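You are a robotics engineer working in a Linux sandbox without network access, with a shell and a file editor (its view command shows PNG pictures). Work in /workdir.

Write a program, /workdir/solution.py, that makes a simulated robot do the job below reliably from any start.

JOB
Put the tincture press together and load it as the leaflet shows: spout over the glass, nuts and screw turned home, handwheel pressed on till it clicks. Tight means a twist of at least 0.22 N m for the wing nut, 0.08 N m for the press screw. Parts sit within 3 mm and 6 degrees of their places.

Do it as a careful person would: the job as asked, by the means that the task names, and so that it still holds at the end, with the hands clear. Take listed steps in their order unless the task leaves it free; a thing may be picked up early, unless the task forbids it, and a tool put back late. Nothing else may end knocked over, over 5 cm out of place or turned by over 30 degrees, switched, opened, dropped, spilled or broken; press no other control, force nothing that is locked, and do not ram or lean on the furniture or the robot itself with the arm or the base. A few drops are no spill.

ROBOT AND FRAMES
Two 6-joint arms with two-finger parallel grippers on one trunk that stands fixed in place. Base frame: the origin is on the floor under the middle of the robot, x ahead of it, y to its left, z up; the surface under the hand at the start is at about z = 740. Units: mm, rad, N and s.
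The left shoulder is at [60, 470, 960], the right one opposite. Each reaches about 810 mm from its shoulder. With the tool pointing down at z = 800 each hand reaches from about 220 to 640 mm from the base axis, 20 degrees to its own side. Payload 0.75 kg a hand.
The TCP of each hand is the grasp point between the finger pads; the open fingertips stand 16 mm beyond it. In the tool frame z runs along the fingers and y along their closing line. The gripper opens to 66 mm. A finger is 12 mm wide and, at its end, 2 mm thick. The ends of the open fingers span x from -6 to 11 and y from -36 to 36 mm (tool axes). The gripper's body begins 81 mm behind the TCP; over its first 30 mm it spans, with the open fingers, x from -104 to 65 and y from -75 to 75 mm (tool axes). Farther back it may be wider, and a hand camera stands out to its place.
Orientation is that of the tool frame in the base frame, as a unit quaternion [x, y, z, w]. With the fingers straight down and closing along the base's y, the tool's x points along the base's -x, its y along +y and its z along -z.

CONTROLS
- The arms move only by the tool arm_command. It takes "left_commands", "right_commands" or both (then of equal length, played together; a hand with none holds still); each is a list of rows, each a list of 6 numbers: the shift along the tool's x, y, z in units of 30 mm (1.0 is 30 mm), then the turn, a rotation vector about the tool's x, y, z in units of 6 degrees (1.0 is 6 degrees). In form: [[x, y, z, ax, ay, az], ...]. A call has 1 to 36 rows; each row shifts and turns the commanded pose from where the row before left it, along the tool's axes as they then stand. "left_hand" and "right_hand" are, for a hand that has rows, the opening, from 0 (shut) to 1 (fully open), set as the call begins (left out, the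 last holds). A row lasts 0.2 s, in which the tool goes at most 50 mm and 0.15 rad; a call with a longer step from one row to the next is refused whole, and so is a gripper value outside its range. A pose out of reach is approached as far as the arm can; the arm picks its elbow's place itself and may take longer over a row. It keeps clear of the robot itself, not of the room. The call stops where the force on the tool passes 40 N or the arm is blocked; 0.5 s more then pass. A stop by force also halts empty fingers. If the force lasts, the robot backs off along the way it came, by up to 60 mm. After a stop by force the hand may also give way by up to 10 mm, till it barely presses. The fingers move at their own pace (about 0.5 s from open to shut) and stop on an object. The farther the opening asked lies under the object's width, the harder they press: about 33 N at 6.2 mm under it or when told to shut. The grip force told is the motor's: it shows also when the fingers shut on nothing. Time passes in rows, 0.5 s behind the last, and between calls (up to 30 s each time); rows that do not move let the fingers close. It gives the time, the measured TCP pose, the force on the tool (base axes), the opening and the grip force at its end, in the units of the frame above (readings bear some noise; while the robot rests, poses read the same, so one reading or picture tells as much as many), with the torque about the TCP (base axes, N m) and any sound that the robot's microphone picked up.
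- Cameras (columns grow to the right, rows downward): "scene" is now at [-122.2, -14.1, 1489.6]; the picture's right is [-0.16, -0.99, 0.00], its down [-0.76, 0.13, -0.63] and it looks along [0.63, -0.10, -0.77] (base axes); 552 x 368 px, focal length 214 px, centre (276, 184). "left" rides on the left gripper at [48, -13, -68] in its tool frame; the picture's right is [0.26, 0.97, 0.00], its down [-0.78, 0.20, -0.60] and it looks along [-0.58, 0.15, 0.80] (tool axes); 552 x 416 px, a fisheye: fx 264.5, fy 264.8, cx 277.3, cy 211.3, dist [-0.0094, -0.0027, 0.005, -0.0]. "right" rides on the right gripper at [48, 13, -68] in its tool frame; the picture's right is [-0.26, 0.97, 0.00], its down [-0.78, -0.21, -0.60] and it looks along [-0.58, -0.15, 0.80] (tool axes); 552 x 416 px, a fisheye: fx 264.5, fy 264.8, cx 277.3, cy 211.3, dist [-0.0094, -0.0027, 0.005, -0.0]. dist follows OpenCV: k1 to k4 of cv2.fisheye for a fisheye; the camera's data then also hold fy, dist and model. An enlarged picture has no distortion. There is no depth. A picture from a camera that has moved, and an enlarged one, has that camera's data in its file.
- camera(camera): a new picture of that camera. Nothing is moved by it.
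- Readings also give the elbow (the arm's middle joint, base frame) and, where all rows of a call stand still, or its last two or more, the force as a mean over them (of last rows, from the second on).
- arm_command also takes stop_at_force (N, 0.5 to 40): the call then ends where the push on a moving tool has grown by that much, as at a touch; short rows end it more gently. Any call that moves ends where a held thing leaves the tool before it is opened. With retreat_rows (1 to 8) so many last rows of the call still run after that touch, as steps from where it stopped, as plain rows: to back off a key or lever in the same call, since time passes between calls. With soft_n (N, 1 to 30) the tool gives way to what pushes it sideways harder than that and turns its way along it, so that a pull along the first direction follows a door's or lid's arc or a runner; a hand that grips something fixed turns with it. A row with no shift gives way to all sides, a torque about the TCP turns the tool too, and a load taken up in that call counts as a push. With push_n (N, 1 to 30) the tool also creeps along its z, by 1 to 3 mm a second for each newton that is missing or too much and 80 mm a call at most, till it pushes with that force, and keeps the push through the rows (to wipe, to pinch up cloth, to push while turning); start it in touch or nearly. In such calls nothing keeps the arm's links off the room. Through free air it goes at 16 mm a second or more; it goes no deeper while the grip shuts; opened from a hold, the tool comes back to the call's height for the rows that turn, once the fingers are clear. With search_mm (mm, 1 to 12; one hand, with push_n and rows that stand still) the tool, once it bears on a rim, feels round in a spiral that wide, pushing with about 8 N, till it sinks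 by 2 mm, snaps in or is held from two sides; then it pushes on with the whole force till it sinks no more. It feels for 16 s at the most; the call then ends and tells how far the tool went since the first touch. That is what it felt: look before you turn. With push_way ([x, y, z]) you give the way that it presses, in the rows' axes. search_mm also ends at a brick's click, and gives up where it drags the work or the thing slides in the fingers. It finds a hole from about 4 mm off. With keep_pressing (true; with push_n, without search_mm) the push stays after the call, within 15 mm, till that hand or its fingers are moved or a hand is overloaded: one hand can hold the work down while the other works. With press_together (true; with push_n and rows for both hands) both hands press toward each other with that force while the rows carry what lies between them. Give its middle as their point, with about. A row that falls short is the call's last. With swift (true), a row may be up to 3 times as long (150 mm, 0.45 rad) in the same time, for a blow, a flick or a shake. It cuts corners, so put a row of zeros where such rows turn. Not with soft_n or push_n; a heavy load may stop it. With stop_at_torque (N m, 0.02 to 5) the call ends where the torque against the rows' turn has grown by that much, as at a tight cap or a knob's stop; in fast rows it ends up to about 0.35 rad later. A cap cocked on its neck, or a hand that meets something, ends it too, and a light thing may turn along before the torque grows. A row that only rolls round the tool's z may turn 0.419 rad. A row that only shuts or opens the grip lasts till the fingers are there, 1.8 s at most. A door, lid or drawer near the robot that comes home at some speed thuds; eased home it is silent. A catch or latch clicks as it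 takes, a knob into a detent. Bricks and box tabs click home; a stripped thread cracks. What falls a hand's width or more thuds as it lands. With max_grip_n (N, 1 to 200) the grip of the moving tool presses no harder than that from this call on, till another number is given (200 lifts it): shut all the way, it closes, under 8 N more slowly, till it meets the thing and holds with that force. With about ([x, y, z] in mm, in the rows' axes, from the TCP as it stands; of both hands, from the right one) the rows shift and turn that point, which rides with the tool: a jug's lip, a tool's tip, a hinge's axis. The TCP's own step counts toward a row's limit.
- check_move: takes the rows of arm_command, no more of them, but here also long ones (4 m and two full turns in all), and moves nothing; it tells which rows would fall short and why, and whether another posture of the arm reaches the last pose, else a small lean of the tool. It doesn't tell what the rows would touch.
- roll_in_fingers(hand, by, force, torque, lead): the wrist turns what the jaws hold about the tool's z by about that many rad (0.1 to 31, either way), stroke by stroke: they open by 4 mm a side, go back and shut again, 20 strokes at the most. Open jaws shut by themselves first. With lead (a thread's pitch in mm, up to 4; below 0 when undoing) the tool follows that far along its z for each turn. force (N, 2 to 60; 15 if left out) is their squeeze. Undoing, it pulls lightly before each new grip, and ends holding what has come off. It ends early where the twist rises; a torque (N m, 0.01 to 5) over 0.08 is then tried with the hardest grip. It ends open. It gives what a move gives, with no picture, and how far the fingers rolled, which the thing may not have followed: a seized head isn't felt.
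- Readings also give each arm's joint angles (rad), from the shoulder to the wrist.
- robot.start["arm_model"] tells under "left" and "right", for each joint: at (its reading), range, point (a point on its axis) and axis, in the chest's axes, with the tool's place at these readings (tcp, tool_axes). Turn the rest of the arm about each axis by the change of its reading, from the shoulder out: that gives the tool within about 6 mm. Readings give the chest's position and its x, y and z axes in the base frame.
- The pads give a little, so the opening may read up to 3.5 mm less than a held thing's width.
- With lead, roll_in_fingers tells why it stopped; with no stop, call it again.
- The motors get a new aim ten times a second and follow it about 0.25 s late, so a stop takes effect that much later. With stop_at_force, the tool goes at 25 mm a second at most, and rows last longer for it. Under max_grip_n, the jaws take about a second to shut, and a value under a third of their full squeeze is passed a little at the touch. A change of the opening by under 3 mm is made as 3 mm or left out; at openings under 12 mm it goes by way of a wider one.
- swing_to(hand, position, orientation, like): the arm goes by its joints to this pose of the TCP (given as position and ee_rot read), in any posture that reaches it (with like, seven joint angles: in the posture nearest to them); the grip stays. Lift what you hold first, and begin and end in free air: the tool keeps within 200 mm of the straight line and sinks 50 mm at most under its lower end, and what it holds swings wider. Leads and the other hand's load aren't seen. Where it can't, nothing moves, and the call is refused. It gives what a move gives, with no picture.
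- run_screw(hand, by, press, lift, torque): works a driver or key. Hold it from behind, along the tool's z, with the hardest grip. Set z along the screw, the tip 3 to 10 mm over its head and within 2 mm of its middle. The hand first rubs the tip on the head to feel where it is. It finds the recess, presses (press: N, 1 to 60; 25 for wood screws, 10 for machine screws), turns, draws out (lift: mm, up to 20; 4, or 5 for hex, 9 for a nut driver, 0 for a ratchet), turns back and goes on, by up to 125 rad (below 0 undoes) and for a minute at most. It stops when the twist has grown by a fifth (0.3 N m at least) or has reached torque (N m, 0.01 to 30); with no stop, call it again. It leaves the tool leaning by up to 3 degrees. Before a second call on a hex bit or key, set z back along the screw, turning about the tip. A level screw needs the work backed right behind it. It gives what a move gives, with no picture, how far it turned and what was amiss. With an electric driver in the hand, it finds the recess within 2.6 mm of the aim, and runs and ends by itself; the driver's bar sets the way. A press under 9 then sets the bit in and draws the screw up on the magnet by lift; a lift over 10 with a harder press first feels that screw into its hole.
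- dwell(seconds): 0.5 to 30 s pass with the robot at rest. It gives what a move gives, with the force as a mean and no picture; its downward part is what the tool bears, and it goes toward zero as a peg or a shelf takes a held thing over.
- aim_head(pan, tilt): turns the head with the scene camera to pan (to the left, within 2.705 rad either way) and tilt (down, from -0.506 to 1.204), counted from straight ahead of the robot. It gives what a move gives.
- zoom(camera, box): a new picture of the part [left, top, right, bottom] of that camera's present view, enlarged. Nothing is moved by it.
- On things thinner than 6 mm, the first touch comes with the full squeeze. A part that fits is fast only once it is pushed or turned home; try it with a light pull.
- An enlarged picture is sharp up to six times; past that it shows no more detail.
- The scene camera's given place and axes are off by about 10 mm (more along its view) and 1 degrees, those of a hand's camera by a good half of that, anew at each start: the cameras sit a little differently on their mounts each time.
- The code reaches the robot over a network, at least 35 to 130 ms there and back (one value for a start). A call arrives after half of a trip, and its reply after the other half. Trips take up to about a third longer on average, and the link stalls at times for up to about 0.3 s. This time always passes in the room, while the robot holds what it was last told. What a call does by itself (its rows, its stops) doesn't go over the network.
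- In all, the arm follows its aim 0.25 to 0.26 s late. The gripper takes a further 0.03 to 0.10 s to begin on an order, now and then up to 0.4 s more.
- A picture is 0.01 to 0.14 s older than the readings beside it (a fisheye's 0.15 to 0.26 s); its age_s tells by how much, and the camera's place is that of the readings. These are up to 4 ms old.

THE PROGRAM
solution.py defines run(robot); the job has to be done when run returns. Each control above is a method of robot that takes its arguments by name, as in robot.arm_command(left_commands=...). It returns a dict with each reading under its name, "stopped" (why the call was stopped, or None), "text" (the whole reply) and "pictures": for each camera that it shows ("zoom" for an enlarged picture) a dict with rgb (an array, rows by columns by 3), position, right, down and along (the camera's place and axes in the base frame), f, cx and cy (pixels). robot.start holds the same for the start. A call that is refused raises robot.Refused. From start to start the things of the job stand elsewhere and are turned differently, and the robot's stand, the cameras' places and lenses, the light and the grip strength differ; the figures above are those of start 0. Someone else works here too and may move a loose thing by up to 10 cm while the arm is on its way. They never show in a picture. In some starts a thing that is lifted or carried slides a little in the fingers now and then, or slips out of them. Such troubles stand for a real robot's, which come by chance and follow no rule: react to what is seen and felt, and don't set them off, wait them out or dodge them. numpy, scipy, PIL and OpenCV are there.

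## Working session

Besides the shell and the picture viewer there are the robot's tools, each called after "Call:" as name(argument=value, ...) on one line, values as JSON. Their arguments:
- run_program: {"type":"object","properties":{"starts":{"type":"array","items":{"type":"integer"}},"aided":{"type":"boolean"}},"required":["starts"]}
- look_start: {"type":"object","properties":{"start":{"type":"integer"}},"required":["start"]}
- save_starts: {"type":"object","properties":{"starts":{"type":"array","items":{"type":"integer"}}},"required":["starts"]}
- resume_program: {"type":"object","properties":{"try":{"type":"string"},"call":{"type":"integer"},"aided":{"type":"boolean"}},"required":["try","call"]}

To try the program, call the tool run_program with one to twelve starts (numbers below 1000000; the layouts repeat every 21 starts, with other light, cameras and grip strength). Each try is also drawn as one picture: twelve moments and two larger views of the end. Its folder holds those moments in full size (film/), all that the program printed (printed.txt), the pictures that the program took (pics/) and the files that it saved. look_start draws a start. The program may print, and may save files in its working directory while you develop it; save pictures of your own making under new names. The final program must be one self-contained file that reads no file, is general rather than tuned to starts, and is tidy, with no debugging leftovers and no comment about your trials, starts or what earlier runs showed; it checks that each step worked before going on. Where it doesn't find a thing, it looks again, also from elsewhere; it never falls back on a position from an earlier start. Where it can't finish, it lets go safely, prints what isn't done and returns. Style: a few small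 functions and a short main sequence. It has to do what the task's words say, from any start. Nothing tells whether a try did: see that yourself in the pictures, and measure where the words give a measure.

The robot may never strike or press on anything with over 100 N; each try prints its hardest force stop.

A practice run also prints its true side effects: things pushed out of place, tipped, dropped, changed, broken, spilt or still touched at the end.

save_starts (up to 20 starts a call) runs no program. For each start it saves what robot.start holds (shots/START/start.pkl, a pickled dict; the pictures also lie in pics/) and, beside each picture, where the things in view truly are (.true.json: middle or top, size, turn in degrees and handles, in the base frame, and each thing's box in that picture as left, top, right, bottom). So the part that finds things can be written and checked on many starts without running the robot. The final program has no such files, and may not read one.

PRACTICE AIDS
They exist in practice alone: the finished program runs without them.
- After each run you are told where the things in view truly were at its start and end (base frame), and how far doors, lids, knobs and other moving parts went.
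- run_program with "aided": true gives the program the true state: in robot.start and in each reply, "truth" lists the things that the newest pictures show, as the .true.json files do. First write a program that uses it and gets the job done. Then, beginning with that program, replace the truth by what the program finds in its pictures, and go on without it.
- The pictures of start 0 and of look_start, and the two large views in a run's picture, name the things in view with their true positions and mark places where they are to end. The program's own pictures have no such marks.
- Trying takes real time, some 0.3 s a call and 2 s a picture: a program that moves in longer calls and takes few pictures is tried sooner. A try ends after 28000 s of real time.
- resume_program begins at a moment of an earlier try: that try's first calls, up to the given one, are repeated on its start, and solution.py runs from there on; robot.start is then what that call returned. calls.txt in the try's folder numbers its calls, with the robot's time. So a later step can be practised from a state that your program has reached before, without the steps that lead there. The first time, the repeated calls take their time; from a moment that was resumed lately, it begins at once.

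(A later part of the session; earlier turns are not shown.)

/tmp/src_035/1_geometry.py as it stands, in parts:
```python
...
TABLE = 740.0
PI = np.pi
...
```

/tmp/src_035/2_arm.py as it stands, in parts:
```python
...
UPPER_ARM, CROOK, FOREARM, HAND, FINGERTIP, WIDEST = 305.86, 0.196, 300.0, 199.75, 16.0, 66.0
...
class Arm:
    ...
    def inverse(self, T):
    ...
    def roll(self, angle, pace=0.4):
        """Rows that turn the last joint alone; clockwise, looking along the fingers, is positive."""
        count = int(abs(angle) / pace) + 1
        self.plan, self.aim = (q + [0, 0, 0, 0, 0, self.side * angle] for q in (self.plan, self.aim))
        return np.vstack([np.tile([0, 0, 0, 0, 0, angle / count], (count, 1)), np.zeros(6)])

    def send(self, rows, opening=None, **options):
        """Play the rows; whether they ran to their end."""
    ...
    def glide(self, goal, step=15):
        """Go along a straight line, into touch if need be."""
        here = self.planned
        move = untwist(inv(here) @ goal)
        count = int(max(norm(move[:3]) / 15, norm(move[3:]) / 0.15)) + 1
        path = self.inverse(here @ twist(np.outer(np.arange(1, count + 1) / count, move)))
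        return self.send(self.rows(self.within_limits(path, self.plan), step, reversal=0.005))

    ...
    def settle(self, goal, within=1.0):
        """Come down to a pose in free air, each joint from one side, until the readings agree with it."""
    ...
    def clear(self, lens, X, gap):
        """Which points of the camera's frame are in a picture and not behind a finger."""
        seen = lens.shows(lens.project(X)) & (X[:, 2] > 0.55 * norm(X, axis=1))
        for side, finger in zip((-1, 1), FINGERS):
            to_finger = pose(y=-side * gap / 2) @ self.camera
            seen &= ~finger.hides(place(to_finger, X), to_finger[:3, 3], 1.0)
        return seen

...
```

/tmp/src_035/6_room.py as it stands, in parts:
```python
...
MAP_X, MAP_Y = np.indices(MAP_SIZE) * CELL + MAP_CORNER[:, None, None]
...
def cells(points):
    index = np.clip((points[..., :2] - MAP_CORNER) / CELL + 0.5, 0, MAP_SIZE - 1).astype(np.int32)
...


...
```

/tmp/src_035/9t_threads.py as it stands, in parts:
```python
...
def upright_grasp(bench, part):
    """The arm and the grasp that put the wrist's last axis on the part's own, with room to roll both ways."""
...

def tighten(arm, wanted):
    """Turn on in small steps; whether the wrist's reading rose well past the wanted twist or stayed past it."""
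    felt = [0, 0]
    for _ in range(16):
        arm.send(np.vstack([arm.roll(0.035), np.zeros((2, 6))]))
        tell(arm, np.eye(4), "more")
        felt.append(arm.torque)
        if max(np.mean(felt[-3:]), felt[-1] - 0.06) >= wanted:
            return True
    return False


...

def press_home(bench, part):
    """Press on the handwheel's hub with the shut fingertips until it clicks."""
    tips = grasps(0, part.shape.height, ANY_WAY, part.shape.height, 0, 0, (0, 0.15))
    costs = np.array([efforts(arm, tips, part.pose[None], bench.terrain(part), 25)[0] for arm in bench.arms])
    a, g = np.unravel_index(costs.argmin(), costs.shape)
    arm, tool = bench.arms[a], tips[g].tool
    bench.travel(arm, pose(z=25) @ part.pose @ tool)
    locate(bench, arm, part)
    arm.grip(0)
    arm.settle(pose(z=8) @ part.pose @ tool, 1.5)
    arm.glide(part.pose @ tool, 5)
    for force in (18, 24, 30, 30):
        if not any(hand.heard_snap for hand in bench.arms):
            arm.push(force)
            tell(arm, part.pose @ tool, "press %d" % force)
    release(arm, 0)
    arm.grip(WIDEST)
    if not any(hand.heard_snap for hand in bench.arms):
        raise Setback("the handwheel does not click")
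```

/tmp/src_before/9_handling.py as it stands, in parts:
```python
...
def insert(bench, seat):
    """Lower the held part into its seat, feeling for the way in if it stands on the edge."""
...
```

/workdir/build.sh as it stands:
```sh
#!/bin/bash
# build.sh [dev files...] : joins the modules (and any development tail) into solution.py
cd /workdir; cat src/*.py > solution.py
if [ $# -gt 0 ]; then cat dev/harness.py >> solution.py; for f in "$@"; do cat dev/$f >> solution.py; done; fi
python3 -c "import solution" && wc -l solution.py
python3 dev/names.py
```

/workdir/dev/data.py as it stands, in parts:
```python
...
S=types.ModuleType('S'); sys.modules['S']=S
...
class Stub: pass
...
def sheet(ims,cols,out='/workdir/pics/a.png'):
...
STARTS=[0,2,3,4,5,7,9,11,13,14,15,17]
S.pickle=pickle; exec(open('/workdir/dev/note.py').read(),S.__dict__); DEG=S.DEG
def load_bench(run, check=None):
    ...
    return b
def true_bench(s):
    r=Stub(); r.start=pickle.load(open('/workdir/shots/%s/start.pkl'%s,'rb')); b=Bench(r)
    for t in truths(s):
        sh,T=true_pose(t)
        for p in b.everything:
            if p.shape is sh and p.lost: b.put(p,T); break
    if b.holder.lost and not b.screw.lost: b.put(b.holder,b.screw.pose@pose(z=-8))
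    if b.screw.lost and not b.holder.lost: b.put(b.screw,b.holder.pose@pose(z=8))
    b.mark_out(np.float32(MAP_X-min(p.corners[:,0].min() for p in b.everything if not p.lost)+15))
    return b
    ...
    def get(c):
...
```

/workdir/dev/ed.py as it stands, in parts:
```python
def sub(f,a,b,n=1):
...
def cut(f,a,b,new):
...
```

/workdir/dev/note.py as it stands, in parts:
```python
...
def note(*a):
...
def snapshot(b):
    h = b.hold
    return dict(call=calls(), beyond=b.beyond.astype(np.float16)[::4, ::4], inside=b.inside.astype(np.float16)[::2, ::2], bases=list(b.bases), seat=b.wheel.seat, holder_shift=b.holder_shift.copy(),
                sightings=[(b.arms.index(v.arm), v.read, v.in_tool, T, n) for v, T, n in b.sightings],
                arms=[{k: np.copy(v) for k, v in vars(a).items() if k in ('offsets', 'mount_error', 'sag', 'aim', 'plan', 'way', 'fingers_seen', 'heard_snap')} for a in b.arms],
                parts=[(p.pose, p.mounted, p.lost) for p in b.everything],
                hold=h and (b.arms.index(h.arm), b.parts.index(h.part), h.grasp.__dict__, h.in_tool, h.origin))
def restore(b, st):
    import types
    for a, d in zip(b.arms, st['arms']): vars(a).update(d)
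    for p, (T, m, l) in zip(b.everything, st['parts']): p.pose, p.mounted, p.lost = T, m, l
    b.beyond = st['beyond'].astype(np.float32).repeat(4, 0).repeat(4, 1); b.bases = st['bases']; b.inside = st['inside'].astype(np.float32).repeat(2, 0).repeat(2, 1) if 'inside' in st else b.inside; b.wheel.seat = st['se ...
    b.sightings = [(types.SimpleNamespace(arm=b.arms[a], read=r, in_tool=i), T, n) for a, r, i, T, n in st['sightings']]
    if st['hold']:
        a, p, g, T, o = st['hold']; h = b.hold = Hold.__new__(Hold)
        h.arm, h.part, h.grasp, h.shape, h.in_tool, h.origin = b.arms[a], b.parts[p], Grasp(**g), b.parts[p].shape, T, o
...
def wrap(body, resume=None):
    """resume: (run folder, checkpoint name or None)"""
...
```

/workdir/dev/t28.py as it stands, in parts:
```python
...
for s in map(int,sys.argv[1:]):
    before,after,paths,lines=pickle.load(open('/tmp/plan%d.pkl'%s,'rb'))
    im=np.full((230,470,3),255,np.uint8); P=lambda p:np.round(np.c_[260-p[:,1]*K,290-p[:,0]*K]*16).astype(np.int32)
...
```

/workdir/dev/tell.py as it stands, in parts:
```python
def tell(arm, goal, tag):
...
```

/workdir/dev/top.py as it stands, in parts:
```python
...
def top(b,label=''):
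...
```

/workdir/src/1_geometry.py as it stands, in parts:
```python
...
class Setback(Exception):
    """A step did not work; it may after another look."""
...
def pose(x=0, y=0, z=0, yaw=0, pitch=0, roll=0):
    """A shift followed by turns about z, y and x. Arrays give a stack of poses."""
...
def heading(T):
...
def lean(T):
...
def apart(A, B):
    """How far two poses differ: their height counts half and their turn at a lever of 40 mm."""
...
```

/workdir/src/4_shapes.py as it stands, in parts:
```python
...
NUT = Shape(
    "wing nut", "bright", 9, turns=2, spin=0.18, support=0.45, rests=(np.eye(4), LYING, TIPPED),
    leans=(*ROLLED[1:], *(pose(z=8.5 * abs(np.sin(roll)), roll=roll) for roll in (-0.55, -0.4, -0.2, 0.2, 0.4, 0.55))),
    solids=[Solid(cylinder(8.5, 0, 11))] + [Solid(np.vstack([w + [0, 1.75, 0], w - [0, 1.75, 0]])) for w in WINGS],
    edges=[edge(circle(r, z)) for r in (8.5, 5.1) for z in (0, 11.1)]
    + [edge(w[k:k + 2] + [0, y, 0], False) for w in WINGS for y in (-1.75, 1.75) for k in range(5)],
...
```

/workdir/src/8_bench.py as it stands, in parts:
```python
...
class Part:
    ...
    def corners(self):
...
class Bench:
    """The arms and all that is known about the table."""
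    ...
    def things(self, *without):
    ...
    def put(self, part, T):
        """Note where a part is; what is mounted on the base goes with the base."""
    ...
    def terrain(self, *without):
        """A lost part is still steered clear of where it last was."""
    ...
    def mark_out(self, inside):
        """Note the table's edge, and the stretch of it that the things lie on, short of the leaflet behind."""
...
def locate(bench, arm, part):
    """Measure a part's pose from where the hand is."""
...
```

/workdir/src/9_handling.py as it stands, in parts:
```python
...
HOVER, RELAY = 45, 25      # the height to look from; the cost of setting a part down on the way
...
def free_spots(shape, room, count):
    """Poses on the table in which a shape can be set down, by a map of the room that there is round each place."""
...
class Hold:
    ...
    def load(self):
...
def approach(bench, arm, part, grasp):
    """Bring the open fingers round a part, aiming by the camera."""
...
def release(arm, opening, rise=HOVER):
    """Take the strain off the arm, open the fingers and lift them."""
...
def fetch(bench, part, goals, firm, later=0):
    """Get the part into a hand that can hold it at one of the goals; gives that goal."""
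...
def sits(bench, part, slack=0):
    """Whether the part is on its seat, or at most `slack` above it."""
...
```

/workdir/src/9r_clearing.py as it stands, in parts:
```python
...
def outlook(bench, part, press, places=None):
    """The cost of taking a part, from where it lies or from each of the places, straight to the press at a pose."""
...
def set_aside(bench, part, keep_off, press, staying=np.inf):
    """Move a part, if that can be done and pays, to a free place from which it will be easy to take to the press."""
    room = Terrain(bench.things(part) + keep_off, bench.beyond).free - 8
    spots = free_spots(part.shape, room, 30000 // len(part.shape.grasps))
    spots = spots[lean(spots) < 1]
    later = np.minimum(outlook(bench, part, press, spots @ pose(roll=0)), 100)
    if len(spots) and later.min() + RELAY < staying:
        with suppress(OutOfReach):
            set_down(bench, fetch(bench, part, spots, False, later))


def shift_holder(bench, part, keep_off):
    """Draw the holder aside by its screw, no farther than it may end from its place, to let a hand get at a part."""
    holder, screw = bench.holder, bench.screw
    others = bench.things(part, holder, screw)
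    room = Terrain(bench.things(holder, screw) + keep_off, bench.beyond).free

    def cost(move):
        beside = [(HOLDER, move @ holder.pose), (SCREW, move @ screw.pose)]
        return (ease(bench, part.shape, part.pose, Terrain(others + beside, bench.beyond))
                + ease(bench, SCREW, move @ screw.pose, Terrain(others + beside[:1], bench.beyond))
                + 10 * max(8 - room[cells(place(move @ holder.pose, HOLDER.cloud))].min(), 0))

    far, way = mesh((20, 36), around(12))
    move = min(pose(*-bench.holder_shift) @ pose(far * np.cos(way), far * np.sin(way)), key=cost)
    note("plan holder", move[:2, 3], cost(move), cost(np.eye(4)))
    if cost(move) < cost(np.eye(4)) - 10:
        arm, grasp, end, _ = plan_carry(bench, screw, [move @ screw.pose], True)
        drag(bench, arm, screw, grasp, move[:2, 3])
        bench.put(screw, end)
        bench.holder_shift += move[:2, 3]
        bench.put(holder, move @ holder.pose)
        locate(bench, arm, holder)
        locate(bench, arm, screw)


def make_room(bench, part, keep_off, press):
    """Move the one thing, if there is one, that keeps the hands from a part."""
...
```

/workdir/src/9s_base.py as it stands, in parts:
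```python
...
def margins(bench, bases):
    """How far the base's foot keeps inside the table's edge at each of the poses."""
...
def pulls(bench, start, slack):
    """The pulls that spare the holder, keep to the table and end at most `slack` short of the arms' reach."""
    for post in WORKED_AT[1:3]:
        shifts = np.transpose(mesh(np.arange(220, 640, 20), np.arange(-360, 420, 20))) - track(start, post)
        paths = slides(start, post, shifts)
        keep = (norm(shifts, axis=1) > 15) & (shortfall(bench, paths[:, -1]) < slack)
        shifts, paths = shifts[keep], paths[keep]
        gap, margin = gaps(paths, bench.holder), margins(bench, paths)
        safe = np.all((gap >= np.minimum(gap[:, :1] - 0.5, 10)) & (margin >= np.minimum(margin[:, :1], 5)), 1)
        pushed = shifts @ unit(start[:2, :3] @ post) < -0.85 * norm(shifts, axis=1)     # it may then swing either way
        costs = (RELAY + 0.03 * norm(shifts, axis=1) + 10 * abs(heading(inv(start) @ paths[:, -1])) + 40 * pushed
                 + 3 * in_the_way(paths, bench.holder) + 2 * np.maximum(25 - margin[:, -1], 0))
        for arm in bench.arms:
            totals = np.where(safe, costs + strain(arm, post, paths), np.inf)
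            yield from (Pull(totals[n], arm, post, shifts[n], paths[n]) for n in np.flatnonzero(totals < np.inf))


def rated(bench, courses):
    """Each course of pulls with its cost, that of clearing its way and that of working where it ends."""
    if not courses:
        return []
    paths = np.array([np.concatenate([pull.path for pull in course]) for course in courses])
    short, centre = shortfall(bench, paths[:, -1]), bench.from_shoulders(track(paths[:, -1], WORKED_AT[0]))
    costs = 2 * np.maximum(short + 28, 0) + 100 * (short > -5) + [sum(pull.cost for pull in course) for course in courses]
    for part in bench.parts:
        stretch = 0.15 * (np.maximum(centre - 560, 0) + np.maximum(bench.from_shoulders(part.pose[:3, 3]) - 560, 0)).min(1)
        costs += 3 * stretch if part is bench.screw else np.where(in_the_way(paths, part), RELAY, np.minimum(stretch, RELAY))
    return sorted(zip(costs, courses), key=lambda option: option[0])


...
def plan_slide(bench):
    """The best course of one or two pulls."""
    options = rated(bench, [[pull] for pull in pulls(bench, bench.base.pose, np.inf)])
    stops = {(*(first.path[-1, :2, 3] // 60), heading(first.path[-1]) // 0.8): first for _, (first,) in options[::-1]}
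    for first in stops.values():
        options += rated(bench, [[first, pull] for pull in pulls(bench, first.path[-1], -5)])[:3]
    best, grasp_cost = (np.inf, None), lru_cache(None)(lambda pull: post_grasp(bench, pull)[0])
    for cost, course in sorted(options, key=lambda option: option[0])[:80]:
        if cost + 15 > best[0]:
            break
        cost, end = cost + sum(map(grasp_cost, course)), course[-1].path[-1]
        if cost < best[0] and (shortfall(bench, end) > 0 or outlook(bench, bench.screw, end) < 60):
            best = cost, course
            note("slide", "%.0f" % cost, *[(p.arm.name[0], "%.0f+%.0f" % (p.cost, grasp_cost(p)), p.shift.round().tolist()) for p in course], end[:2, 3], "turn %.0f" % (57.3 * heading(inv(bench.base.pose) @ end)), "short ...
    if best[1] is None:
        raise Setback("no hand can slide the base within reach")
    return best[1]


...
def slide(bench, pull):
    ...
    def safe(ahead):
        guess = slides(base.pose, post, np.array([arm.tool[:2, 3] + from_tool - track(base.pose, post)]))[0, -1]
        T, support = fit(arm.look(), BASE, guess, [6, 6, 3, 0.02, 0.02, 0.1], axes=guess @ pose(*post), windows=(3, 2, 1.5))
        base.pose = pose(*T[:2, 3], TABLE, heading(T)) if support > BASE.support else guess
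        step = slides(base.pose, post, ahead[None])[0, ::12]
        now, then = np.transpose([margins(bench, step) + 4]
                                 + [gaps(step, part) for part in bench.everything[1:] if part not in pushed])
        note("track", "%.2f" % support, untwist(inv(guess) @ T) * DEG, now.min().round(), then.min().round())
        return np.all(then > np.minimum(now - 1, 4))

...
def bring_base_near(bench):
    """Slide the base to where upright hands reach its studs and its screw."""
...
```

```bash
cd /workdir && cat dev/ed.py && python3 - <<'E'
import sys; sys.path.insert(0,'dev')
from ed import *
E
cat > dev/t27.py <<'E'
from data import *
LINES=[]
S.note=lambda *a: LINES.append(' '.join(str(np.round(x) if isinstance(x,np.ndarray) else x) for x in a))
def pick(b,arm,part,grasp): b.held=part; b.hold=types.SimpleNamespace(part=part,check=lambda *a:0)
def set_down(b,spot): b.put(b.held,pose(*spot[:2,3],TABLE,heading(spot)) if lean(spot)<1 else spot); b.hold=None
def slide(b,pull): b.put(b.base,pull.path[-1]); PATHS.append(pull.path)
S.pick,S.set_down,S.slide=pick,set_down,slide; S.drag=lambda *a:0; S.locate=lambda *a:0; S.Bench.sight_base=lambda *a:0
for s in map(int,sys.argv[1:]):
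    b=true_bench(s); LINES.clear(); PATHS=[]; t0=time.time()
    missing=[p.shape.name for p in b.everything if p.lost]; b.parts=[p for p in b.parts if not p.lost]; before=b.things(); msg='ok'
    if sum(p.shape is NUT for p in b.parts)<2:
        n=[p for p in b.everything if p.shape is NUT and p.lost]
        for k,p in enumerate(n):
            b.put(p,free_spots(NUT,b.terrain().free,1)[0]); b.parts.insert(len(b.parts)-2,p)
    try:
        S.bring_base_near(b); after=b.things(); n0=len(LINES); t1=time.time()
        for part in b.parts:
            S.make_room(b,part,[],b.base.pose); goal=S.fetch(b,part,b.base.pose@pose(z=part.drop)@part.seats,True); b.put(part,pose(z=-part.drop*(not part.pitch))@goal); part.mounted=True; b.hold=None
            if part.pitch: S.upright_grasp(b,part); part.pose=pose(z=-part.drop)@goal
    except Setback as e: msg=str(e); after=b.things(); n0=len(LINES); t1=time.time()
    print(s,msg,missing,'%.0f+%.0fs'%(t1-t0,time.time()-t1),'aside',sum(l.startswith('plan') for l in LINES[:n0]),'carries',len(LINES)-n0,'slides',len(PATHS),[l for l in LINES if l.startswith('plan holder')],[l for l in LINES if l.startswith('slide')][-1:],flush=True)
    pickle.dump(([(k.name,T) for k,T in before],[(k.name,T) for k,T in after],PATHS,list(LINES)),open('/tmp/plan%d.pkl'%s,'wb'))
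E
ls shots
```

```text
def sub(f,a,b,n=1):
    f='/workdir/src/'+f if '/' not in f else '/workdir/'+f
    s=open(f).read(); assert s.count(a)>=1,(f,a); open(f,'w').write(s.replace(a,b) if n==0 else s.replace(a,b,n))
def cut(f,a,b,new):
    f='/workdir/src/'+f; s=open(f).read(); i=s.index(a); j=s.index(b,i) if b else len(s); open(f,'w').write(s[:i]+new+s[j:])
0
1
10
11
12
13
14
15
16
17
18
19
2
3
4
5
6
7
8
9
```

```bash
cd /workdir && python3 - <<'E'
import sys; sys.path.insert(0,'dev')
from ed import *
cut('9r_clearing.py','    spots = spots[lean(spots) < 1]','def shift_holder','''    spots = spots[lean(spots) < 1]
    if len(spots):
        later = np.minimum(outlook(bench, part, press, pose(*spots[:, :2, 3].T, TABLE, heading(spots))), 100)
        with suppress(OutOfReach):
            if later.min() + RELAY < staying:
                set_down(bench, fetch(bench, part, spots, False, later))


''')
sub('9s_base.py','''        shifts, paths = shifts[keep], paths[keep]
''','''        if not keep.any():
            continue
        shifts, paths = shifts[keep], paths[keep]
''')
sub('dev/note.py','seat=b.wheel.seat,','seat=b.wheel.seat, seats=[p.seat for p in b.parts],')
sub('dev/note.py',"    b.sightings = [(types","    for p, T in zip(b.parts, st.get('seats', [])): p.seat = T\n    b.sightings = [(types")
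E
time dev/allplans.sh
```

```text
Still running in the background as job /tmp/bash_jobs.1000/63f7e6b3b02e (pid 24740).
```

```bash
cat /tmp/o1 /tmp/o2 | cut -c1-250
```

```text
0 ok [] 90+10s aside 4 carries 11 slides 2 [] ["slide 60 ('r', '38+7', [-120.0, -90.0]) [339. -43.] turn -47 short -27"]
1 ok [] 52+8s aside 5 carries 11 slides 1 [] ["slide 153 ('l', '34+7', [-100.0, 49.0]) [348.  67.] turn 33 short -23"]
2 ok [] 74+9s aside 4 carries 11 slides 2 [] ["slide 152 ('r', '55+11', [-139.0, -68.0]) [364.  36.] turn -50 short -9"]
3 ok [] 103+10s aside 4 carries 11 slides 2 [] ["slide 43 ('r', '36+7', [-107.0, -75.0]) [320.  37.] turn -41 short -31"]
4 ok [] 47+5s aside 8 carries 11 slides 1 ['plan holder [-31.  18.] 14.599999999999998 inf'] ["slide 231 ('l', '48+18', [-259.0, 108.0]) [346. 124.] turn -85 short -11"]
5 ok [] 92+9s aside 10 carries 12 slides 1 [] ["slide 185 ('r', '38+7', [-115.0, -171.0]) [ 428. -241.] turn -39 short -28"]
6 ok [] 36+6s aside 7 carries 11 slides 1 [] ["slide 177 ('l', '51+16', [-299.0, 136.0]) [317. 119.] turn -93 short -33"]
10 ok [] 184+11s aside 5 carries 11 slides 2 [] ["slide 71 ('r', '47+9', [-142.0, -92.0]) [273.  35.] turn -54 short -28"]
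11 ok [] 137+11s aside 4 carries 11 slides 2 [] ["slide 62 ('l', '40+11', [-150.0, 85.0]) [321. -37.] turn 55 short -31"]
12 the base does not come within reach [] 74+0s aside 4 carries 0 slides 6 [] ["slide 333 ('r', '36+7', [9.0, 24.0]) [419. -52.] turn -8 short 26"]
13 the base does not come within reach [] 81+0s aside 8 carries 0 slides 6 ['plan holder [-18. -31.] 32.196460042909294 inf'] ["slide 387 ('r', '27+7', [20.0, 0.0]) [437.  98.] turn 6 short 36"]
14 ok [] 14+7s aside 3 carries 11 slides 0 [] []
15 ok [] 43+6s aside 6 carries 11 slides 1 [] ["slide 227 ('r', '51+17', [-311.0, -128.0]) [ 338. -138.] turn 93 short -34"]
```

```bash
cd /workdir; cat /tmp/bash_jobs.1000/63f7e6b3b02e/stdout | tail -22; cat dev/top.py; python3 - <<'E'
import pickle
for s in (12,13):
    print(s); print('\n'.join(l[:200] for l in pickle.load(open('/tmp/plan%d.pkl'%s,'rb'))[3] if not l.startswith('plan') or 'holder' in l))
E
```

```text
0 ok 90+10s as 4 car 11 sl 2 ["slide 60 ('r', '38+7', [-120.0, -90.0]) [339 -43.] turn -47 short -27"]
1 ok 52+8s as 5 car 11 sl 1 ["slide 153 ('l', '34+7', [-100.0, 49.0]) [348 67.] turn 33 short -23"]
2 ok 74+9s as 4 car 11 sl 2 ["slide 152 ('r', '55+11', [-139.0, -68.0]) [364 36.] turn -50 short -9"]
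3 ok 103+10s as 4 car 11 sl 2 ["slide 43 ('r', '36+7', [-107.0, -75.0]) [320 37.] turn -41 short -31"]
4 ok 47+5s as 8 car 11 sl 1 ['plan holder [-31 18.] 14.599999999999998 inf ["slide 231 ('l', '48+18', [-259.0, 108.0]) [346 124.] turn -85 short -11"]
5 ok 92+9s as 10 car 12 sl 1 ["slide 185 ('r', '38+7', [-115.0, -171.0]) [ 428 -241.] turn -39 short -28"]
6 ok 36+6s as 7 car 11 sl 1 ["slide 177 ('l', '51+16', [-299.0, 136.0]) [317 119.] turn -93 short -33"]
7 ok 227+9s as 34 car 13 sl 3 ["slide 323 ('r', '35+24', [-40.0, -240.0]) [ 424 -240.] turn 14 short -28"]
8 ok 62+5s as 9 car 11 sl 2 ['plan holder [-31 18.] 15.299863302141908 51.417440902904595 ["slide 78 ('l', '49+12', [-117.0, 166.0]) [346 45.] turn 51 short -27"]
9 ok 32+4s as 5 car 11 sl 1 ["slide 243 ('r', '85+14', [-225.0, -148.0]) [ 357 -139.] turn 81 short -21"]
10 ok 184+11s as 5 car 11 sl 2 ["slide 71 ('r', '47+9', [-142.0, -92.0]) [273 35.] turn -54 short -28"]
11 ok 137+11s as 4 car 11 sl 2 ["slide 62 ('l', '40+11', [-150.0, 85.0]) [321 -37.] turn 55 short -31"]
12 the base does not come within reach 74+0s as 4 car 0 sl 6 ["slide 333 ('r', '36+7', [9.0, 24.0]) [419 -52.] turn -8 short 26"]
13 the base does not come within reach 81+0s as 8 car 0 sl 6 ['plan holder [-18 -31.] 32.196460042909294 inf ["slide 387 ('r', '27+7', [20.0, 0.0]) [437 98.] turn 6 short
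14 ok 14+7s as 3 car 11 sl 0 []
15 ok 43+6s as 6 car 11 sl 1 ["slide 227 ('r', '51+17', [-311.0, -128.0]) [ 338 -138.] turn 93 short -34"]
16 ok 60+6s as 9 car 11 sl 2 ["slide 152 ('r', '37+8', [-50.0, -142.0]) [ 364 -138.] turn -40 short -50"]
17 ok 45+5s as 5 car 11 sl 2 ["slide 142 ('l', '96+26', [-250.0, 141.0]) [338 42.] turn 84 short -26"]
18 ok 87+6s as 5 car 11 sl 2 ["slide 46 ('l', '33+7', [-85.0, 65.0]) [331 -33.] turn 29 short -26"]
19 ok ['bundle 59+7s as 7 car 10 sl 2 ["slide 129 ('r', '75+7', [-125.0, -73.0]) [368 -45.] turn -45 short -15"]
# top.py run[:checkpoint] ... : the bench from above
from data import *
def top(b,label=''):
    t=b.terrain(); h=t.levels[...,0]-TABLE
    im=np.dstack([np.full(h.shape,235)]*3).astype(np.uint8); im[b.beyond>20]=(215,215,235); im[t.unknown>TABLE]=(235,200,200); im[b.inside<0]=(150,150,150)
    c=cv2.applyColorMap(np.uint8(np.clip(h*1.2+20,0,255)),cv2.COLORMAP_JET)[...,::-1]; im[h>0]=c[h>0]
    im=np.ascontiguousarray(im[::-1,::-1][20:-50,60:-60])
    for p in b.everything:
        if p.pose is not None:
            i,j=cells(p.pose[:3,3]); cv2.putText(im,p.shape.name.split()[-1][:5]+'?'*bool(p.lost),(int(839-j-60)+8,int(419-i-20)),0,.4,(0,0,0),1)
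    cv2.putText(im,label,(4,14),0,.5,(0,0,0),1); return im
if __name__=='__main__': sheet([top(load_bench(*a.split(':')),a) for a in sys.argv[1:]],2)
12
slide 510 ('r', '74+9', [-179.0, -37.0]) [412. -40.] turn -44 short 78
slide 390 ('l', '49+10', [-40.0, 80.0]) [395.   6.] turn -30 short 68
slide 348 ('l', '42+16', [10.0, -59.0]) [417. -31.] turn -18 short 33
slide 333 ('r', '49+7', [-17.0, -47.0]) [396. -56.] turn 16 short 22
slide 343 ('l', '41+18', [10.0, -14.0]) [408. -65.] turn -4 short 20
slide 333 ('r', '36+7', [9.0, 24.0]) [419. -52.] turn -8 short 26
13
slide 535 ('l', '38+7', [-96.0, 102.0]) ('r', '76+130', [20.0, -460.0]) [ 405. -222.] turn 1 short -42
slide 507 ('r', '59+15', [-96.0, -38.0]) ('r', '75+74', [20.0, -360.0]) [ 405. -262.] turn 1 short -66
slide 471 ('r', '59+15', [-96.0, -38.0]) ('r', '81+32', [20.0, -320.0]) [ 406. -222.] turn 0 short -40
slide 465 ('r', '59+15', [-96.0, -38.0]) [425.  96.] turn -28 short 24
plan holder [-18. -31.] 32.196460042909294 inf
slide 387 ('r', '27+7', [20.0, 0.0]) [437.  98.] turn 6 short 36
slide 380 ('r', '53+7', [-20.0, 0.0]) [425.  96.] turn -6 short 24
slide 387 ('r', '27+7', [20.0, 0.0]) [437.  98.] turn 6 short 36
slide 380 ('r', '53+7', [-20.0, -0.0]) [425.  96.] turn -6 short 24
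slide 387 ('r', '27+7', [20.0, 0.0]) [437.  98.] turn 6 short 36
```

```bash
cd /workdir/dev; cat > t51.py <<'E'
from data import *
from top import top
ims=[]
for s in map(int,sys.argv[1:]):
    b=true_bench(s); ims.append(top(b,str(s)))
sheet(ims,2)
E
python3 t51.py 12 13 7 17 16 8
```

```text
(no output)
```

View /workdir/pics/a.png

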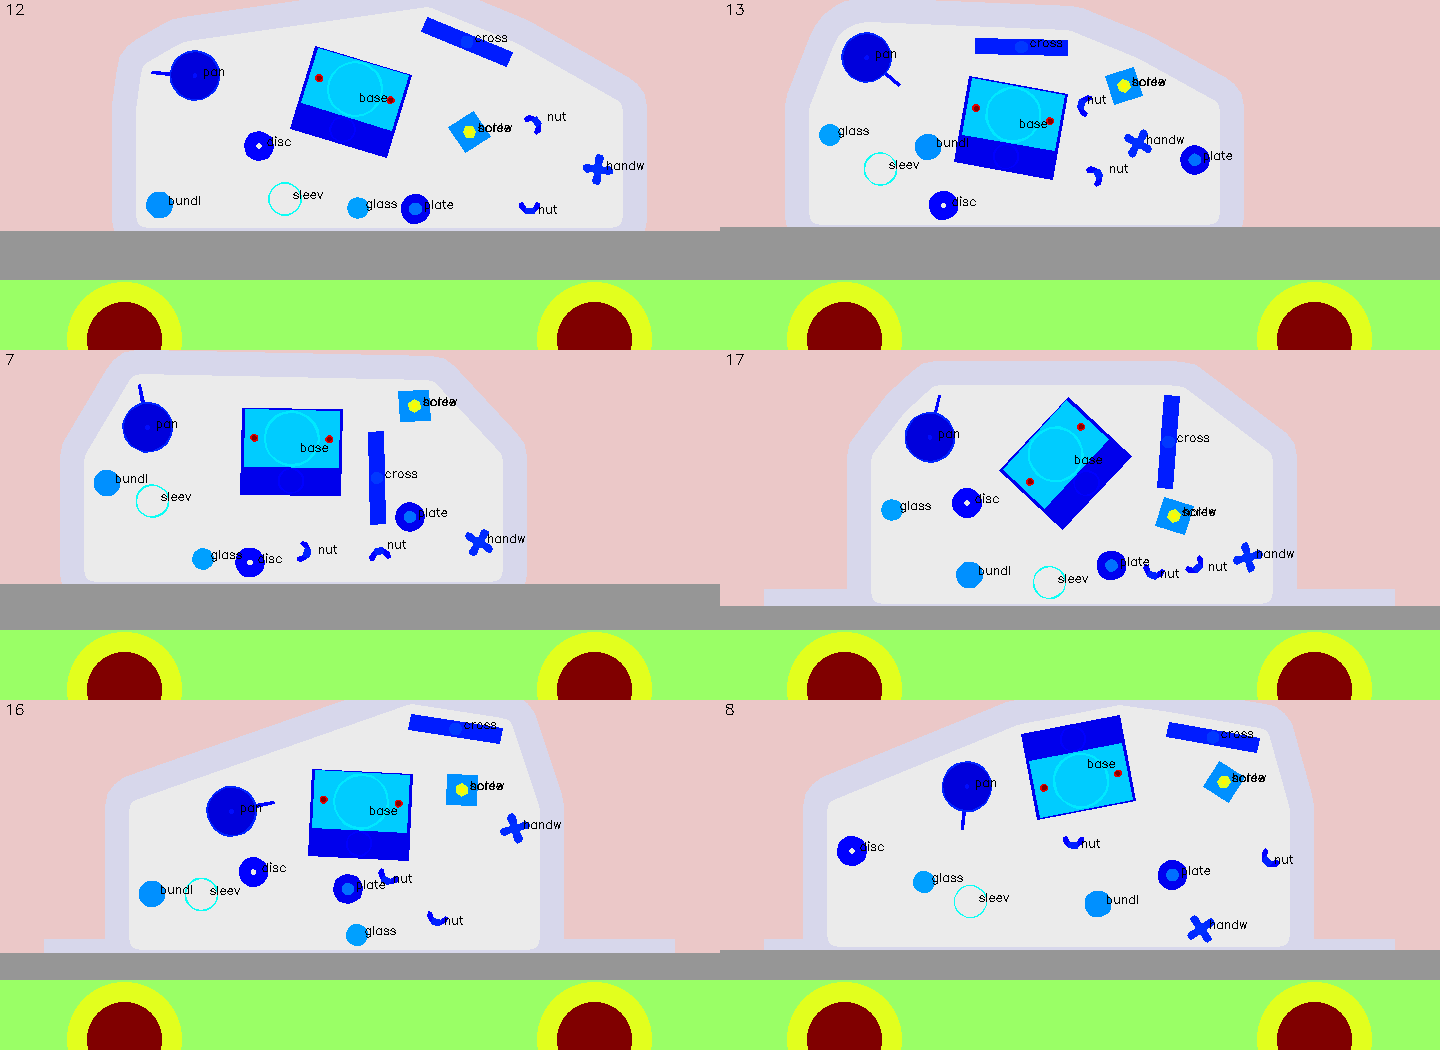

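```bash
cd /workdir/dev; cat > t52.py <<'E'
from data import *
for d in sorted(glob.glob('/workdir/runs/03[3-6]_start*')):
    run=os.path.basename(d)
    try: b=load_bench(run,'surveyed')
    except Exception as e: continue
    if b.inside.max()<=0: continue
    xs=[MAP_X[np.argmax(b.inside[:,cells(np.array([0,y]))[1]]>0),0] for y in (-300,0,300)]
    print(run, int(run.split('start')[1])%21, xs, round(min(p.corners[:,0].min() for p in b.everything if not p.lost)))
E
python3 t52.py; python3 - <<'E'
import json
t=json.load(open('/workdir/shots/12/pics/000_scene.true.json'))
print([(x['name'],x.get('centre'),x.get('size'),x.get('yaw')) for x in t['things']], t.keys())
E
```

```text
033_start0 0 [np.float64(204.0), np.float64(204.0), np.float64(204.0)] 208
033_start1 1 [np.float64(176.0), np.float64(168.0), np.float64(164.0)] 204
033_start13 13 [np.float64(248.0), np.float64(248.0), np.float64(244.0)] 294
033_start2 2 [np.float64(252.0), np.float64(256.0), np.float64(260.0)] 273
033_start20 20 [np.float64(204.0), np.float64(204.0), np.float64(208.0)] 238
033_start3 3 [np.float64(176.0), np.float64(172.0), np.float64(164.0)] 224
033_start4 4 [np.float64(204.0), np.float64(204.0), np.float64(204.0)] 217
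033_start5 5 [np.float64(204.0), np.float64(200.0), np.float64(196.0)] 226
033_start6 6 [np.float64(180.0), np.float64(172.0), np.float64(172.0)] 199
033_start8 8 [np.float64(252.0), np.float64(252.0), np.float64(252.0)] 255
035_start21 0 [np.float64(208.0), np.float64(204.0), np.float64(204.0)] 209
035_start22 1 [np.float64(168.0), np.float64(164.0), np.float64(160.0)] 205
035_start23 2 [np.float64(252.0), np.float64(256.0), np.float64(264.0)] 275
035_start24 3 [np.float64(172.0), np.float64(168.0), np.float64(164.0)] 177
035_start25 4 [np.float64(204.0), np.float64(204.0), np.float64(204.0)] 216
035_start26 5 [np.float64(208.0), np.float64(200.0), np.float64(196.0)] 227
035_start27 6 [np.float64(168.0), np.float64(164.0), np.float64(160.0)] 198
035_start28 7 [np.float64(264.0), np.float64(264.0), np.float64(264.0)] 294
035_start30 9 [np.float64(256.0), np.float64(252.0), np.float64(252.0)] 260
035_start34 13 [np.float64(248.0), np.float64(248.0), np.float64(244.0)] 293
[('tincture press base', [535.0, 17.0, 844.0], [200.0, 172.0, 209.0], -107.0), ('dram glass', [323.0, 3.0, 762.0], [42.0, 42.0, 44.0], 54.0), ('spouted drip pan', [589.0, 347.0, 749.0], [100.0, 136.0, 18.0], 176.0), ('grooved drain disc', [447.0, 201.0, 745.0], [58.0, 58.0, 10.0], 142.0), ('perforated sleeve', [341.0, 149.0, 772.0], [66.0, 66.0, 65.0], 82.0), ('muslin herb bundle', [329.0, 400.0, 760.0], [54.0, 54.0, 40.0], 158.0), ('black press plate', [321.0, -112.0, 757.0], [58.0, 58.0, 34.0], -86.0), ('green crossbar', [655.0, -215.0, 751.0], [184.0, 30.0, 22.0], 68.0), ('wing nut', [322.0, -341.0, 748.0], [40.0, 17.0, 22.0], 90.0), ('wing nut', [492.0, -350.0, 748.0], [40.0, 17.0, 22.0], -143.0), ('press screw', [475.0, -220.0, 803.0], [22.0, 25.0, 110.0], -56.0), ('red handwheel', [400.0, -477.0, 750.0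], [58.0, 58.0, 20.0], -7.0), ('press screw holder', [475.0, -220.0, 760.0], [60.0, 60.0, 40.0], -56.0)] dict_keys(['time_s', 'things'])
```

```bash
cd /workdir && python3 - <<'E'
import sys; sys.path.insert(0,'dev')
from ed import *
sub('dev/data.py','''    b.mark_out(np.float32(MAP_X-min(p.corners[:,0].min() for p in b.everything if not p.lost)+15))''','''    m=min(p.corners[:,0].min() for p in b.everything if not p.lost)
    b.mark_out(np.float32(MAP_X-max(e for e in (170,206,256,264) if e<=m+(4 if e<260 else -25))))''')
sub('9s_base.py','(margin >= np.minimum(margin[:, :1], 5)), 1)','(margin >= np.minimum(margin[:, :1], -10)), 1)')
sub('9s_base.py','+ 100 * (short > -5)','+ 300 * (short > -5)')
sub('9s_base.py','[margins(bench, step) + 4]','[margins(bench, step) + 25]')
sub('9s_base.py','key=lambda option: option[0])[:80]:','key=lambda option: option[0])[:200]:')
E
cd dev; (python3 t27.py 12 7 > /tmp/o1 2>&1 &  python3 t27.py 13 16 > /tmp/o2 2>&1; wait); cat /tmp/o1 /tmp/o2 | cut -c1-220; python3 - <<'E'
import pickle
for s in (12,13,7,16):
    print(s); print('\n'.join(l[:200] for l in pickle.load(open('/tmp/plan%d.pkl'%s,'rb'))[3] if not l.startswith('plan') or 'holder' in l))
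E
```

```text
12 ok [] 71+6s aside 5 carries 11 slides 3 [] ["slide 139 ('r', '101+10', [-174.0, -113.0]) [349. -46.] turn -65 short -26"]
7 ok [] 93+5s aside 5 carries 11 slides 3 [] ["slide 208 ('r', '55+18', [30.0, -318.0]) [375. -48.] turn 83 short -9"]
13 ok [] 36+5s aside 6 carries 11 slides 2 ['plan holder [-18. -31.] 32.196460042909294 inf'] ["slide 247 ('l', '99+8', [-100.0, 100.0]) [370. 118.] turn -46 short -6"]
16 ok [] 93+9s aside 9 carries 12 slides 2 [] ["slide 132 ('r', '35+8', [-50.0, -122.0]) [ 361. -128.] turn -32 short -37"]
12
slide 378 ('r', '111+9', [-219.0, -37.0]) ('r', '119+7', [-19.0, -77.0]) [367. -89.] turn -76 short -23
slide 207 ('r', '38+8', [40.0, 160.0]) ('r', '101+10', [-174.0, -113.0]) [349. -46.] turn -114 short -26
slide 139 ('r', '101+10', [-174.0, -113.0]) [349. -46.] turn -65 short -26
13
slide 365 ('r', '33+15', [-96.0, -78.0]) ('l', '99+8', [-100.0, 100.0]) [370. 118.] turn -71 short -6
plan holder [-18. -31.] 32.196460042909294 inf
slide 247 ('l', '99+8', [-100.0, 100.0]) [370. 118.] turn -46 short -6
7
slide 509 ('l', '31+11', [-60.0, 39.0]) ('r', '38+143', [-80.0, -420.0]) [ 420. -240.] turn -19 short -28
slide 478 ('l', '29+7', [37.0, -31.0]) ('r', '64+114', [-179.0, -316.0]) [ 403. -204.] turn -35 short -26
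slide 404 ('l', '42+7', [-203.0, -31.0]) ('r', '69+26', [-60.0, -100.0]) [379.  67.] turn 101 short -5
slide 259 ('l', '33+7', [-33.0, 89.0]) ('r', '55+18', [30.0, -318.0]) [375. -48.] turn 111 short -9
slide 221 ('l', '41+7', [50.0, -178.0]) ('r', '35+32', [-95.0, -30.0]) [366.  45.] turn 89 short -15
slide 208 ('r', '55+18', [30.0, -318.0]) [375. -48.] turn 83 short -9
16
slide 271 ('r', '36+26', [-120.0, -71.0]) ('r', '42+8', [-140.0, -140.0]) [ 358. -154.] turn 103 short -29
slide 263 ('r', '37+7', [-152.0, -42.0]) ('r', '35+8', [-50.0, -122.0]) [ 361. -128.] turn -76 short -37
slide 132 ('r', '35+8', [-50.0, -122.0]) [ 361. -128.] turn -32 short -37
```

```bash
cd /workdir; cat nn.sh; grep -h -E "^[0-9]+ (turn|more|to go|CHECKPOINT wing|CHECKPOINT press)" runs/035_start22/notes.txt | cut -c1-130 | tail -75; grep -h "CHECKPOINT.*on" runs/035_start30/notes.txt runs/035_start22/notes.txt runs/035_start34/notes.txt| grep -E "nut|screw"
```

```text
#!/bin/bash
# nn.sh run [from to] : outline of the notes, or all of them between two calls
f=/workdir/runs/$1/notes.txt
if [ -z "$2" ]; then grep -E "^[0-9]+ (plan|SETBACK|SLID|slid|post|search|CHECKPOINT step)|Error" $f | grep -v "CHECK" | cut -c1-${W:-130}; else awk -v a=$2 -v b=$3 '$1>=a && $1<=b' $f | grep -v CHECKPOINT | cut -c1-${W:-150}; fi
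416 CHECKPOINT wing nut held
431 CHECKPOINT wing nut on
437 to go 8.940411849470593
438 turn 0 [-2.1  3.2 10.2] roll 1.995 aim 2.003 [ 4.4 12.4  0.6] tq 0.14 gap 38.9 t 1045.9 
442 turn 1 [-1.2  2.   5.4] roll 1.988 aim 1.999 [4.3 9.3 8.4] tq 0.10 gap 38.9 t 1061.3 
448 turn 2 [-1.7  2.6  6.5] roll 1.998 aim 2.000 [ 0.9 -1.   1.2] tq 0.17 gap 38.9 t 1082.9 
454 turn 3 [-1.7  2.7  6.9] roll 1.997 aim 2.001 [4.7 8.5 6.8] tq 0.11 gap 38.9 t 1104.5 
457 turn 4 [-2.2  3.   4.8] roll 1.995 aim 2.001 [3.7 9.5 6. ] tq 0.14 gap 38.9 t 1117.3 
460 turn 5 [-0.9  1.9  4.4] roll 2.000 aim 2.001 [1.9 2.7 3.6] tq 0.14 gap 38.9 t 1130.6 
465 turn 6 [-1.9  2.2  3.9] roll 2.000 aim 1.996 [2.4 5.8 4.5] tq 0.14 gap 38.9 t 1149.8 
468 turn 7 [-2.   2.3  2.9] roll 2.002 aim 1.996 [2.  2.3 2.8] tq 0.16 gap 38.9 t 1162.6 
471 turn 8 [-2.3  2.3  2.1] roll 1.998 aim 1.996 [3.9 8.1 3.8] tq 0.16 gap 38.9 t 1176.3 
474 turn 9 [-2.7  2.5  3.3] roll 2.002 aim 1.996 [3.2 7.7 6.4] tq 0.12 gap 38.9 t 1189.5 
477 turn 10 [-2.3  2.3  2.1] roll 2.002 aim 1.996 [2.6 5.1 4.8] tq 0.14 gap 38.9 t 1202.8 
483 turn 11 [-2.8  2.7 -0.5] roll 1.991 aim 1.996 [1.9 6.8 3.9] tq 0.15 gap 38.9 t 1224.9 
488 turn 12 [-3.   0.6 -1.1] roll 0.789 aim 0.781 [-1.8 -0.8 -1.5] tq -0.33 gap 38.9 t 1242.8 stopped in row 18 (right hand): the 
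489 more [238.2  26.8 952.3] roll 0.798 aim 0.816 [0.2 2.  0.6] tq 0.30 gap 38.9 t 1244.1 
490 more [238.2  26.8 952.3] roll 0.826 aim 0.851 [2.2 4.1 3.3] tq 0.29 gap 38.9 t 1245.5 
491 more [238.2  26.8 953.4] roll 0.864 aim 0.886 [1.6 2.5 1.6] tq 0.37 gap 38.9 t 1246.8 
492 more [238.3  27.2 953.4] roll 0.902 aim 0.921 [2.7 4.7 3.8] tq 0.39 gap 38.9 t 1248.2 
493 more [238.3  27.2 953.4] roll 0.929 aim 0.956 [1.1 4.6 3.2] tq 0.42 gap 38.9 t 1249.5 
545 CHECKPOINT wing nut held
564 CHECKPOINT wing nut on
572 to go 9.468649273777032
573 turn 0 [-0.8  2.5  9. ] roll 2.000 aim 2.008 [-0.6  1.  -0.8] tq 0.08 gap 38.9 t 1429.0 
577 turn 1 [-1.   2.   6.4] roll 1.995 aim 2.001 [-2.3  3.8  2.8] tq 0.09 gap 38.9 t 1443.6 
580 turn 2 [0.6 2.2 4.8] roll 1.998 aim 2.001 [ 5.5 -5.5  8.4] tq 0.13 gap 38.9 t 1456.1 
584 turn 3 [-0.4  2.5  4.2] roll 1.995 aim 1.997 [1.2 0.7 4.4] tq 0.09 gap 38.9 t 1471.5 
587 turn 4 [0.3 2.6 3.7] roll 2.000 aim 1.997 [ 5.5 -6.3  8.7] tq 0.11 gap 38.9 t 1484.3 
590 turn 5 [0.7 2.8 3.8] roll 1.995 aim 1.997 [2.  0.  4.5] tq 0.10 gap 38.9 t 1496.8 
595 turn 6 [0.7 2.8 4.9] roll 1.995 aim 1.996 [ 1.7 -2.1  6.4] tq 0.14 gap 38.9 t 1514.8 
601 turn 7 [-0.   2.4  3.1] roll 1.997 aim 1.996 [ 5.5 -4.6  6.8] tq 0.10 gap 38.9 t 1535.4 
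604 turn 8 [-0.   2.4  3.1] roll 2.000 aim 1.996 [-0.4  2.1  3.1] tq 0.10 gap 38.9 t 1548.5 
610 turn 9 [0.3 2.3 0.6] roll 1.991 aim 1.996 [1.7 0.  3.5] tq 0.13 gap 38.9 t 1569.2 
616 turn 10 [1.2 2.5 1.2] roll 1.995 aim 1.998 [0.5 1.3 1.4] tq 0.15 gap 38.9 t 1589.3 
619 turn 11 [0.9 2.5 1. ] roll 1.941 aim 1.935 [ 4.5 -6.4  3.6] tq -0.28 gap 38.9 t 1601.9 stopped in row 27 (left hand): the torq
620 more [387.4  63.1 953.1] roll 1.948 aim 1.970 [ 4.9 -6.7  6.3] tq 0.37 gap 38.9 t 1603.3 
621 more [387.4  63.1 953.1] roll 1.979 aim 2.005 [-2.8  2.2 -1.4] tq 0.29 gap 38.9 t 1604.6 
622 more [387.4  63.1 953.1] roll 2.018 aim 2.040 [-3.8  4.3 -2.6] tq 0.33 gap 38.9 t 1606.0 
623 more [387.4  63.1 953.1] roll 2.047 aim 2.075 [-1.9  2.2 -0.9] tq 0.32 gap 38.9 t 1607.3 
624 more [387.4  63.1 953.1] roll 2.082 aim 2.110 [-2.   0.2 -1.5] tq 0.37 gap 38.9 t 1608.7 
625 more [387.4  63.1 953.1] roll 2.119 aim 2.145 [-1.3  0.8 -0.8] tq 0.38 gap 38.9 t 1610.0 
641 CHECKPOINT press screw held
658 CHECKPOINT press screw on
666 to go 12.736654446668922
667 turn 0 [-0.8  0.9 10.3] roll 2.000 aim 2.011 [-0.6  0.   0.3] tq 0.11 gap 20.9 t 1694.0 
670 turn 1 [-1.1  0.6  8.2] roll 2.002 aim 2.011 [-0.3  0.9  3.9] tq 0.14 gap 20.9 t 1706.1 
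672 turn 2 [-0.1  0.9  5. ] roll 2.002 aim 2.011 [ 3.5 -2.8  7.8] tq 0.08 gap 20.9 t 1716.9 
678 turn 3 [0.6 1.3 1.5] roll 1.998 aim 2.008 [-1.3  4.1 -0.4] tq 0.05 gap 20.9 t 1737.1 
681 turn 4 [-0.1  0.8  3.4] roll 2.002 aim 2.008 [ 2.2 -0.8  4.6] tq 0.12 gap 20.9 t 1749.6 
684 turn 5 [-0.2  1.   1.9] roll 2.004 aim 2.008 [ 1.6 -1.2  6. ] tq 0.08 gap 20.9 t 1763.3 
687 turn 6 [-0.3  1.1 -0.1] roll 2.004 aim 2.008 [-1.5  0.4  4. ] tq 0.09 gap 20.9 t 1776.2 
690 turn 7 [-0.3  1.1 -0.7] roll 2.005 aim 2.008 [ 1.3 -1.1  5.4] tq 0.11 gap 20.9 t 1788.3 
692 turn 8 [ 0.3  0.8 -3.1] roll 2.002 aim 2.008 [0.3 3.  0.1] tq 0.09 gap 20.9 t 1798.2 
696 turn 9 [-0.3  1.1 -2.5] roll 2.000 aim 2.004 [ 3.1 -3.   4.3] tq 0.09 gap 20.9 t 1812.4 
699 turn 10 [-0.8  0.9 -1.5] roll -0.506 aim -0.506 [ 1.   0.3 -0.2] tq -0.24 gap 20.9 t 1820.7 stopped in row 8 (left hand): the 
700 more [312.8  46.  980.7] roll -0.497 aim -0.471 [-1.   0.5 -0.1] tq 0.53 gap 20.9 t 1822.1 
473 CHECKPOINT wing nut on
558 CHECKPOINT wing nut on
589 CHECKPOINT wing nut on
623 CHECKPOINT wing nut on
665 CHECKPOINT wing nut on
765 CHECKPOINT press screw on
431 CHECKPOINT wing nut on
564 CHECKPOINT wing nut on
658 CHECKPOINT press screw on
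811 CHECKPOINT wing nut on
921 CHECKPOINT wing nut on
1010 CHECKPOINT press screw on
```

```bash
cd /workdir && python3 - <<'E'
import sys; sys.path.insert(0,'dev')
from ed import *
cut('9t_threads.py','def tighten(','def press_home','''def tighten(arm, wanted, angle):
    """Turn on in small steps; whether the wrist's reading rose well past the wanted twist or stayed past it."""
    felt = [0, 0]
    for _ in range(int(angle / 0.02)):
        arm.send(np.vstack([arm.roll(0.02), np.zeros((2, 6))]))
        tell(arm, np.eye(4), "more")
        felt.append(arm.torque)
        if max(np.mean(felt[-3:]), felt[-1] - 0.08) >= wanted:
            return True
    return False


def lever_on_wings(arm, wanted):
    """Wings slip from between the pads at a high twist, so the half shut fingers bear on their faces for that.

    Gives the pose in which the tool would now hold the nut by its wings.
    """
    arm.send(np.vstack([np.zeros(6), arm.roll(-1.25)]), WIDEST)
    arm.glide(arm.planned @ pose(x=-4.5))
    arm.send(np.vstack([np.zeros((3, 6)), arm.roll(0.3)]), 28)
    if not tighten(arm, wanted, 1.5):
        raise Setback("the wing nut is not tight")
    return arm.tool @ pose(x=4.5, yaw=0.5)


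def turn_home(bench, part):
    """Turn a part down its thread in half turns, following its lead, until it is tight."""
    def note_turn(tool, height):
        turn = heading(inv(bench.base.pose) @ tool @ inv(grasp.tool))
        part.pose = bench.base.pose @ part.seat @ pose(z=height, yaw=turn)

    arm, grasp = upright_grasp(bench, part)
    approach(bench, arm, part, grasp)
    to_go, friction = (part.pose - bench.base.pose @ part.seat)[2, 3], [0.1]
    note("to go", to_go)
    for stroke in range(int(2 * part.drop / part.pitch) + 8):
        angle = max(2 - arm.side * arm.plan[5], 0.1)
        depth = np.clip(angle / (2 * PI) * part.pitch + (stroke == 0), 0, max(to_go, 0))
        share, to_go = np.linspace(0, 1, 9), to_go - depth
        rows = arm.rows(arm.inverse(arm.planned @ pose(z=share * depth, yaw=share * angle)), turn=0.14)
        stopped = not arm.send(np.vstack([np.zeros(6), rows]), 0, stop_at_torque=0.15)
        tell(arm, bench.base.pose @ part.seat @ grasp.tool, "turn %d" % stroke)
        note_turn(arm.tool, max(to_go, 0))
        if stopped and tighten(arm, 0.15 + np.median(friction), 0.4):
            wanted = part.twist + 0.13 + np.median(friction) + EXTRA
            note_turn(lever_on_wings(arm, wanted) if part.shape is NUT else arm.tool, 0)
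            release(arm, grasp.opening)
            locate(bench, arm, bench.base)
            locate(bench, arm, part)
            return
        if abs(arm.gap - grasp.width) > 5:
            part.lost = True
            raise Setback(f"the {part.shape.name} has slipped between the fingers")
        arm.send(np.vstack([np.zeros(6), arm.roll(-PI)]), grasp.opening)
        friction.append(abs(arm.torque))
        if apart(arm.tool, arm.planned) > 1.5:
            arm.settle(arm.planned)
    raise Setback(f"the {part.shape.name} does not come tight")


''')
E
cat > dev/x11.py <<'E'
EXTRA = 0.8
def body(b):
    part = next(p for p in b.parts[::-1] if p.mounted)
    turn_home(b, part); note(sits(b, part))
run = wrap(body, ('035_start22', 'wing nut on'))
E
./build.sh note.py tell.py x11.py
```

```text
1877 solution.py
```

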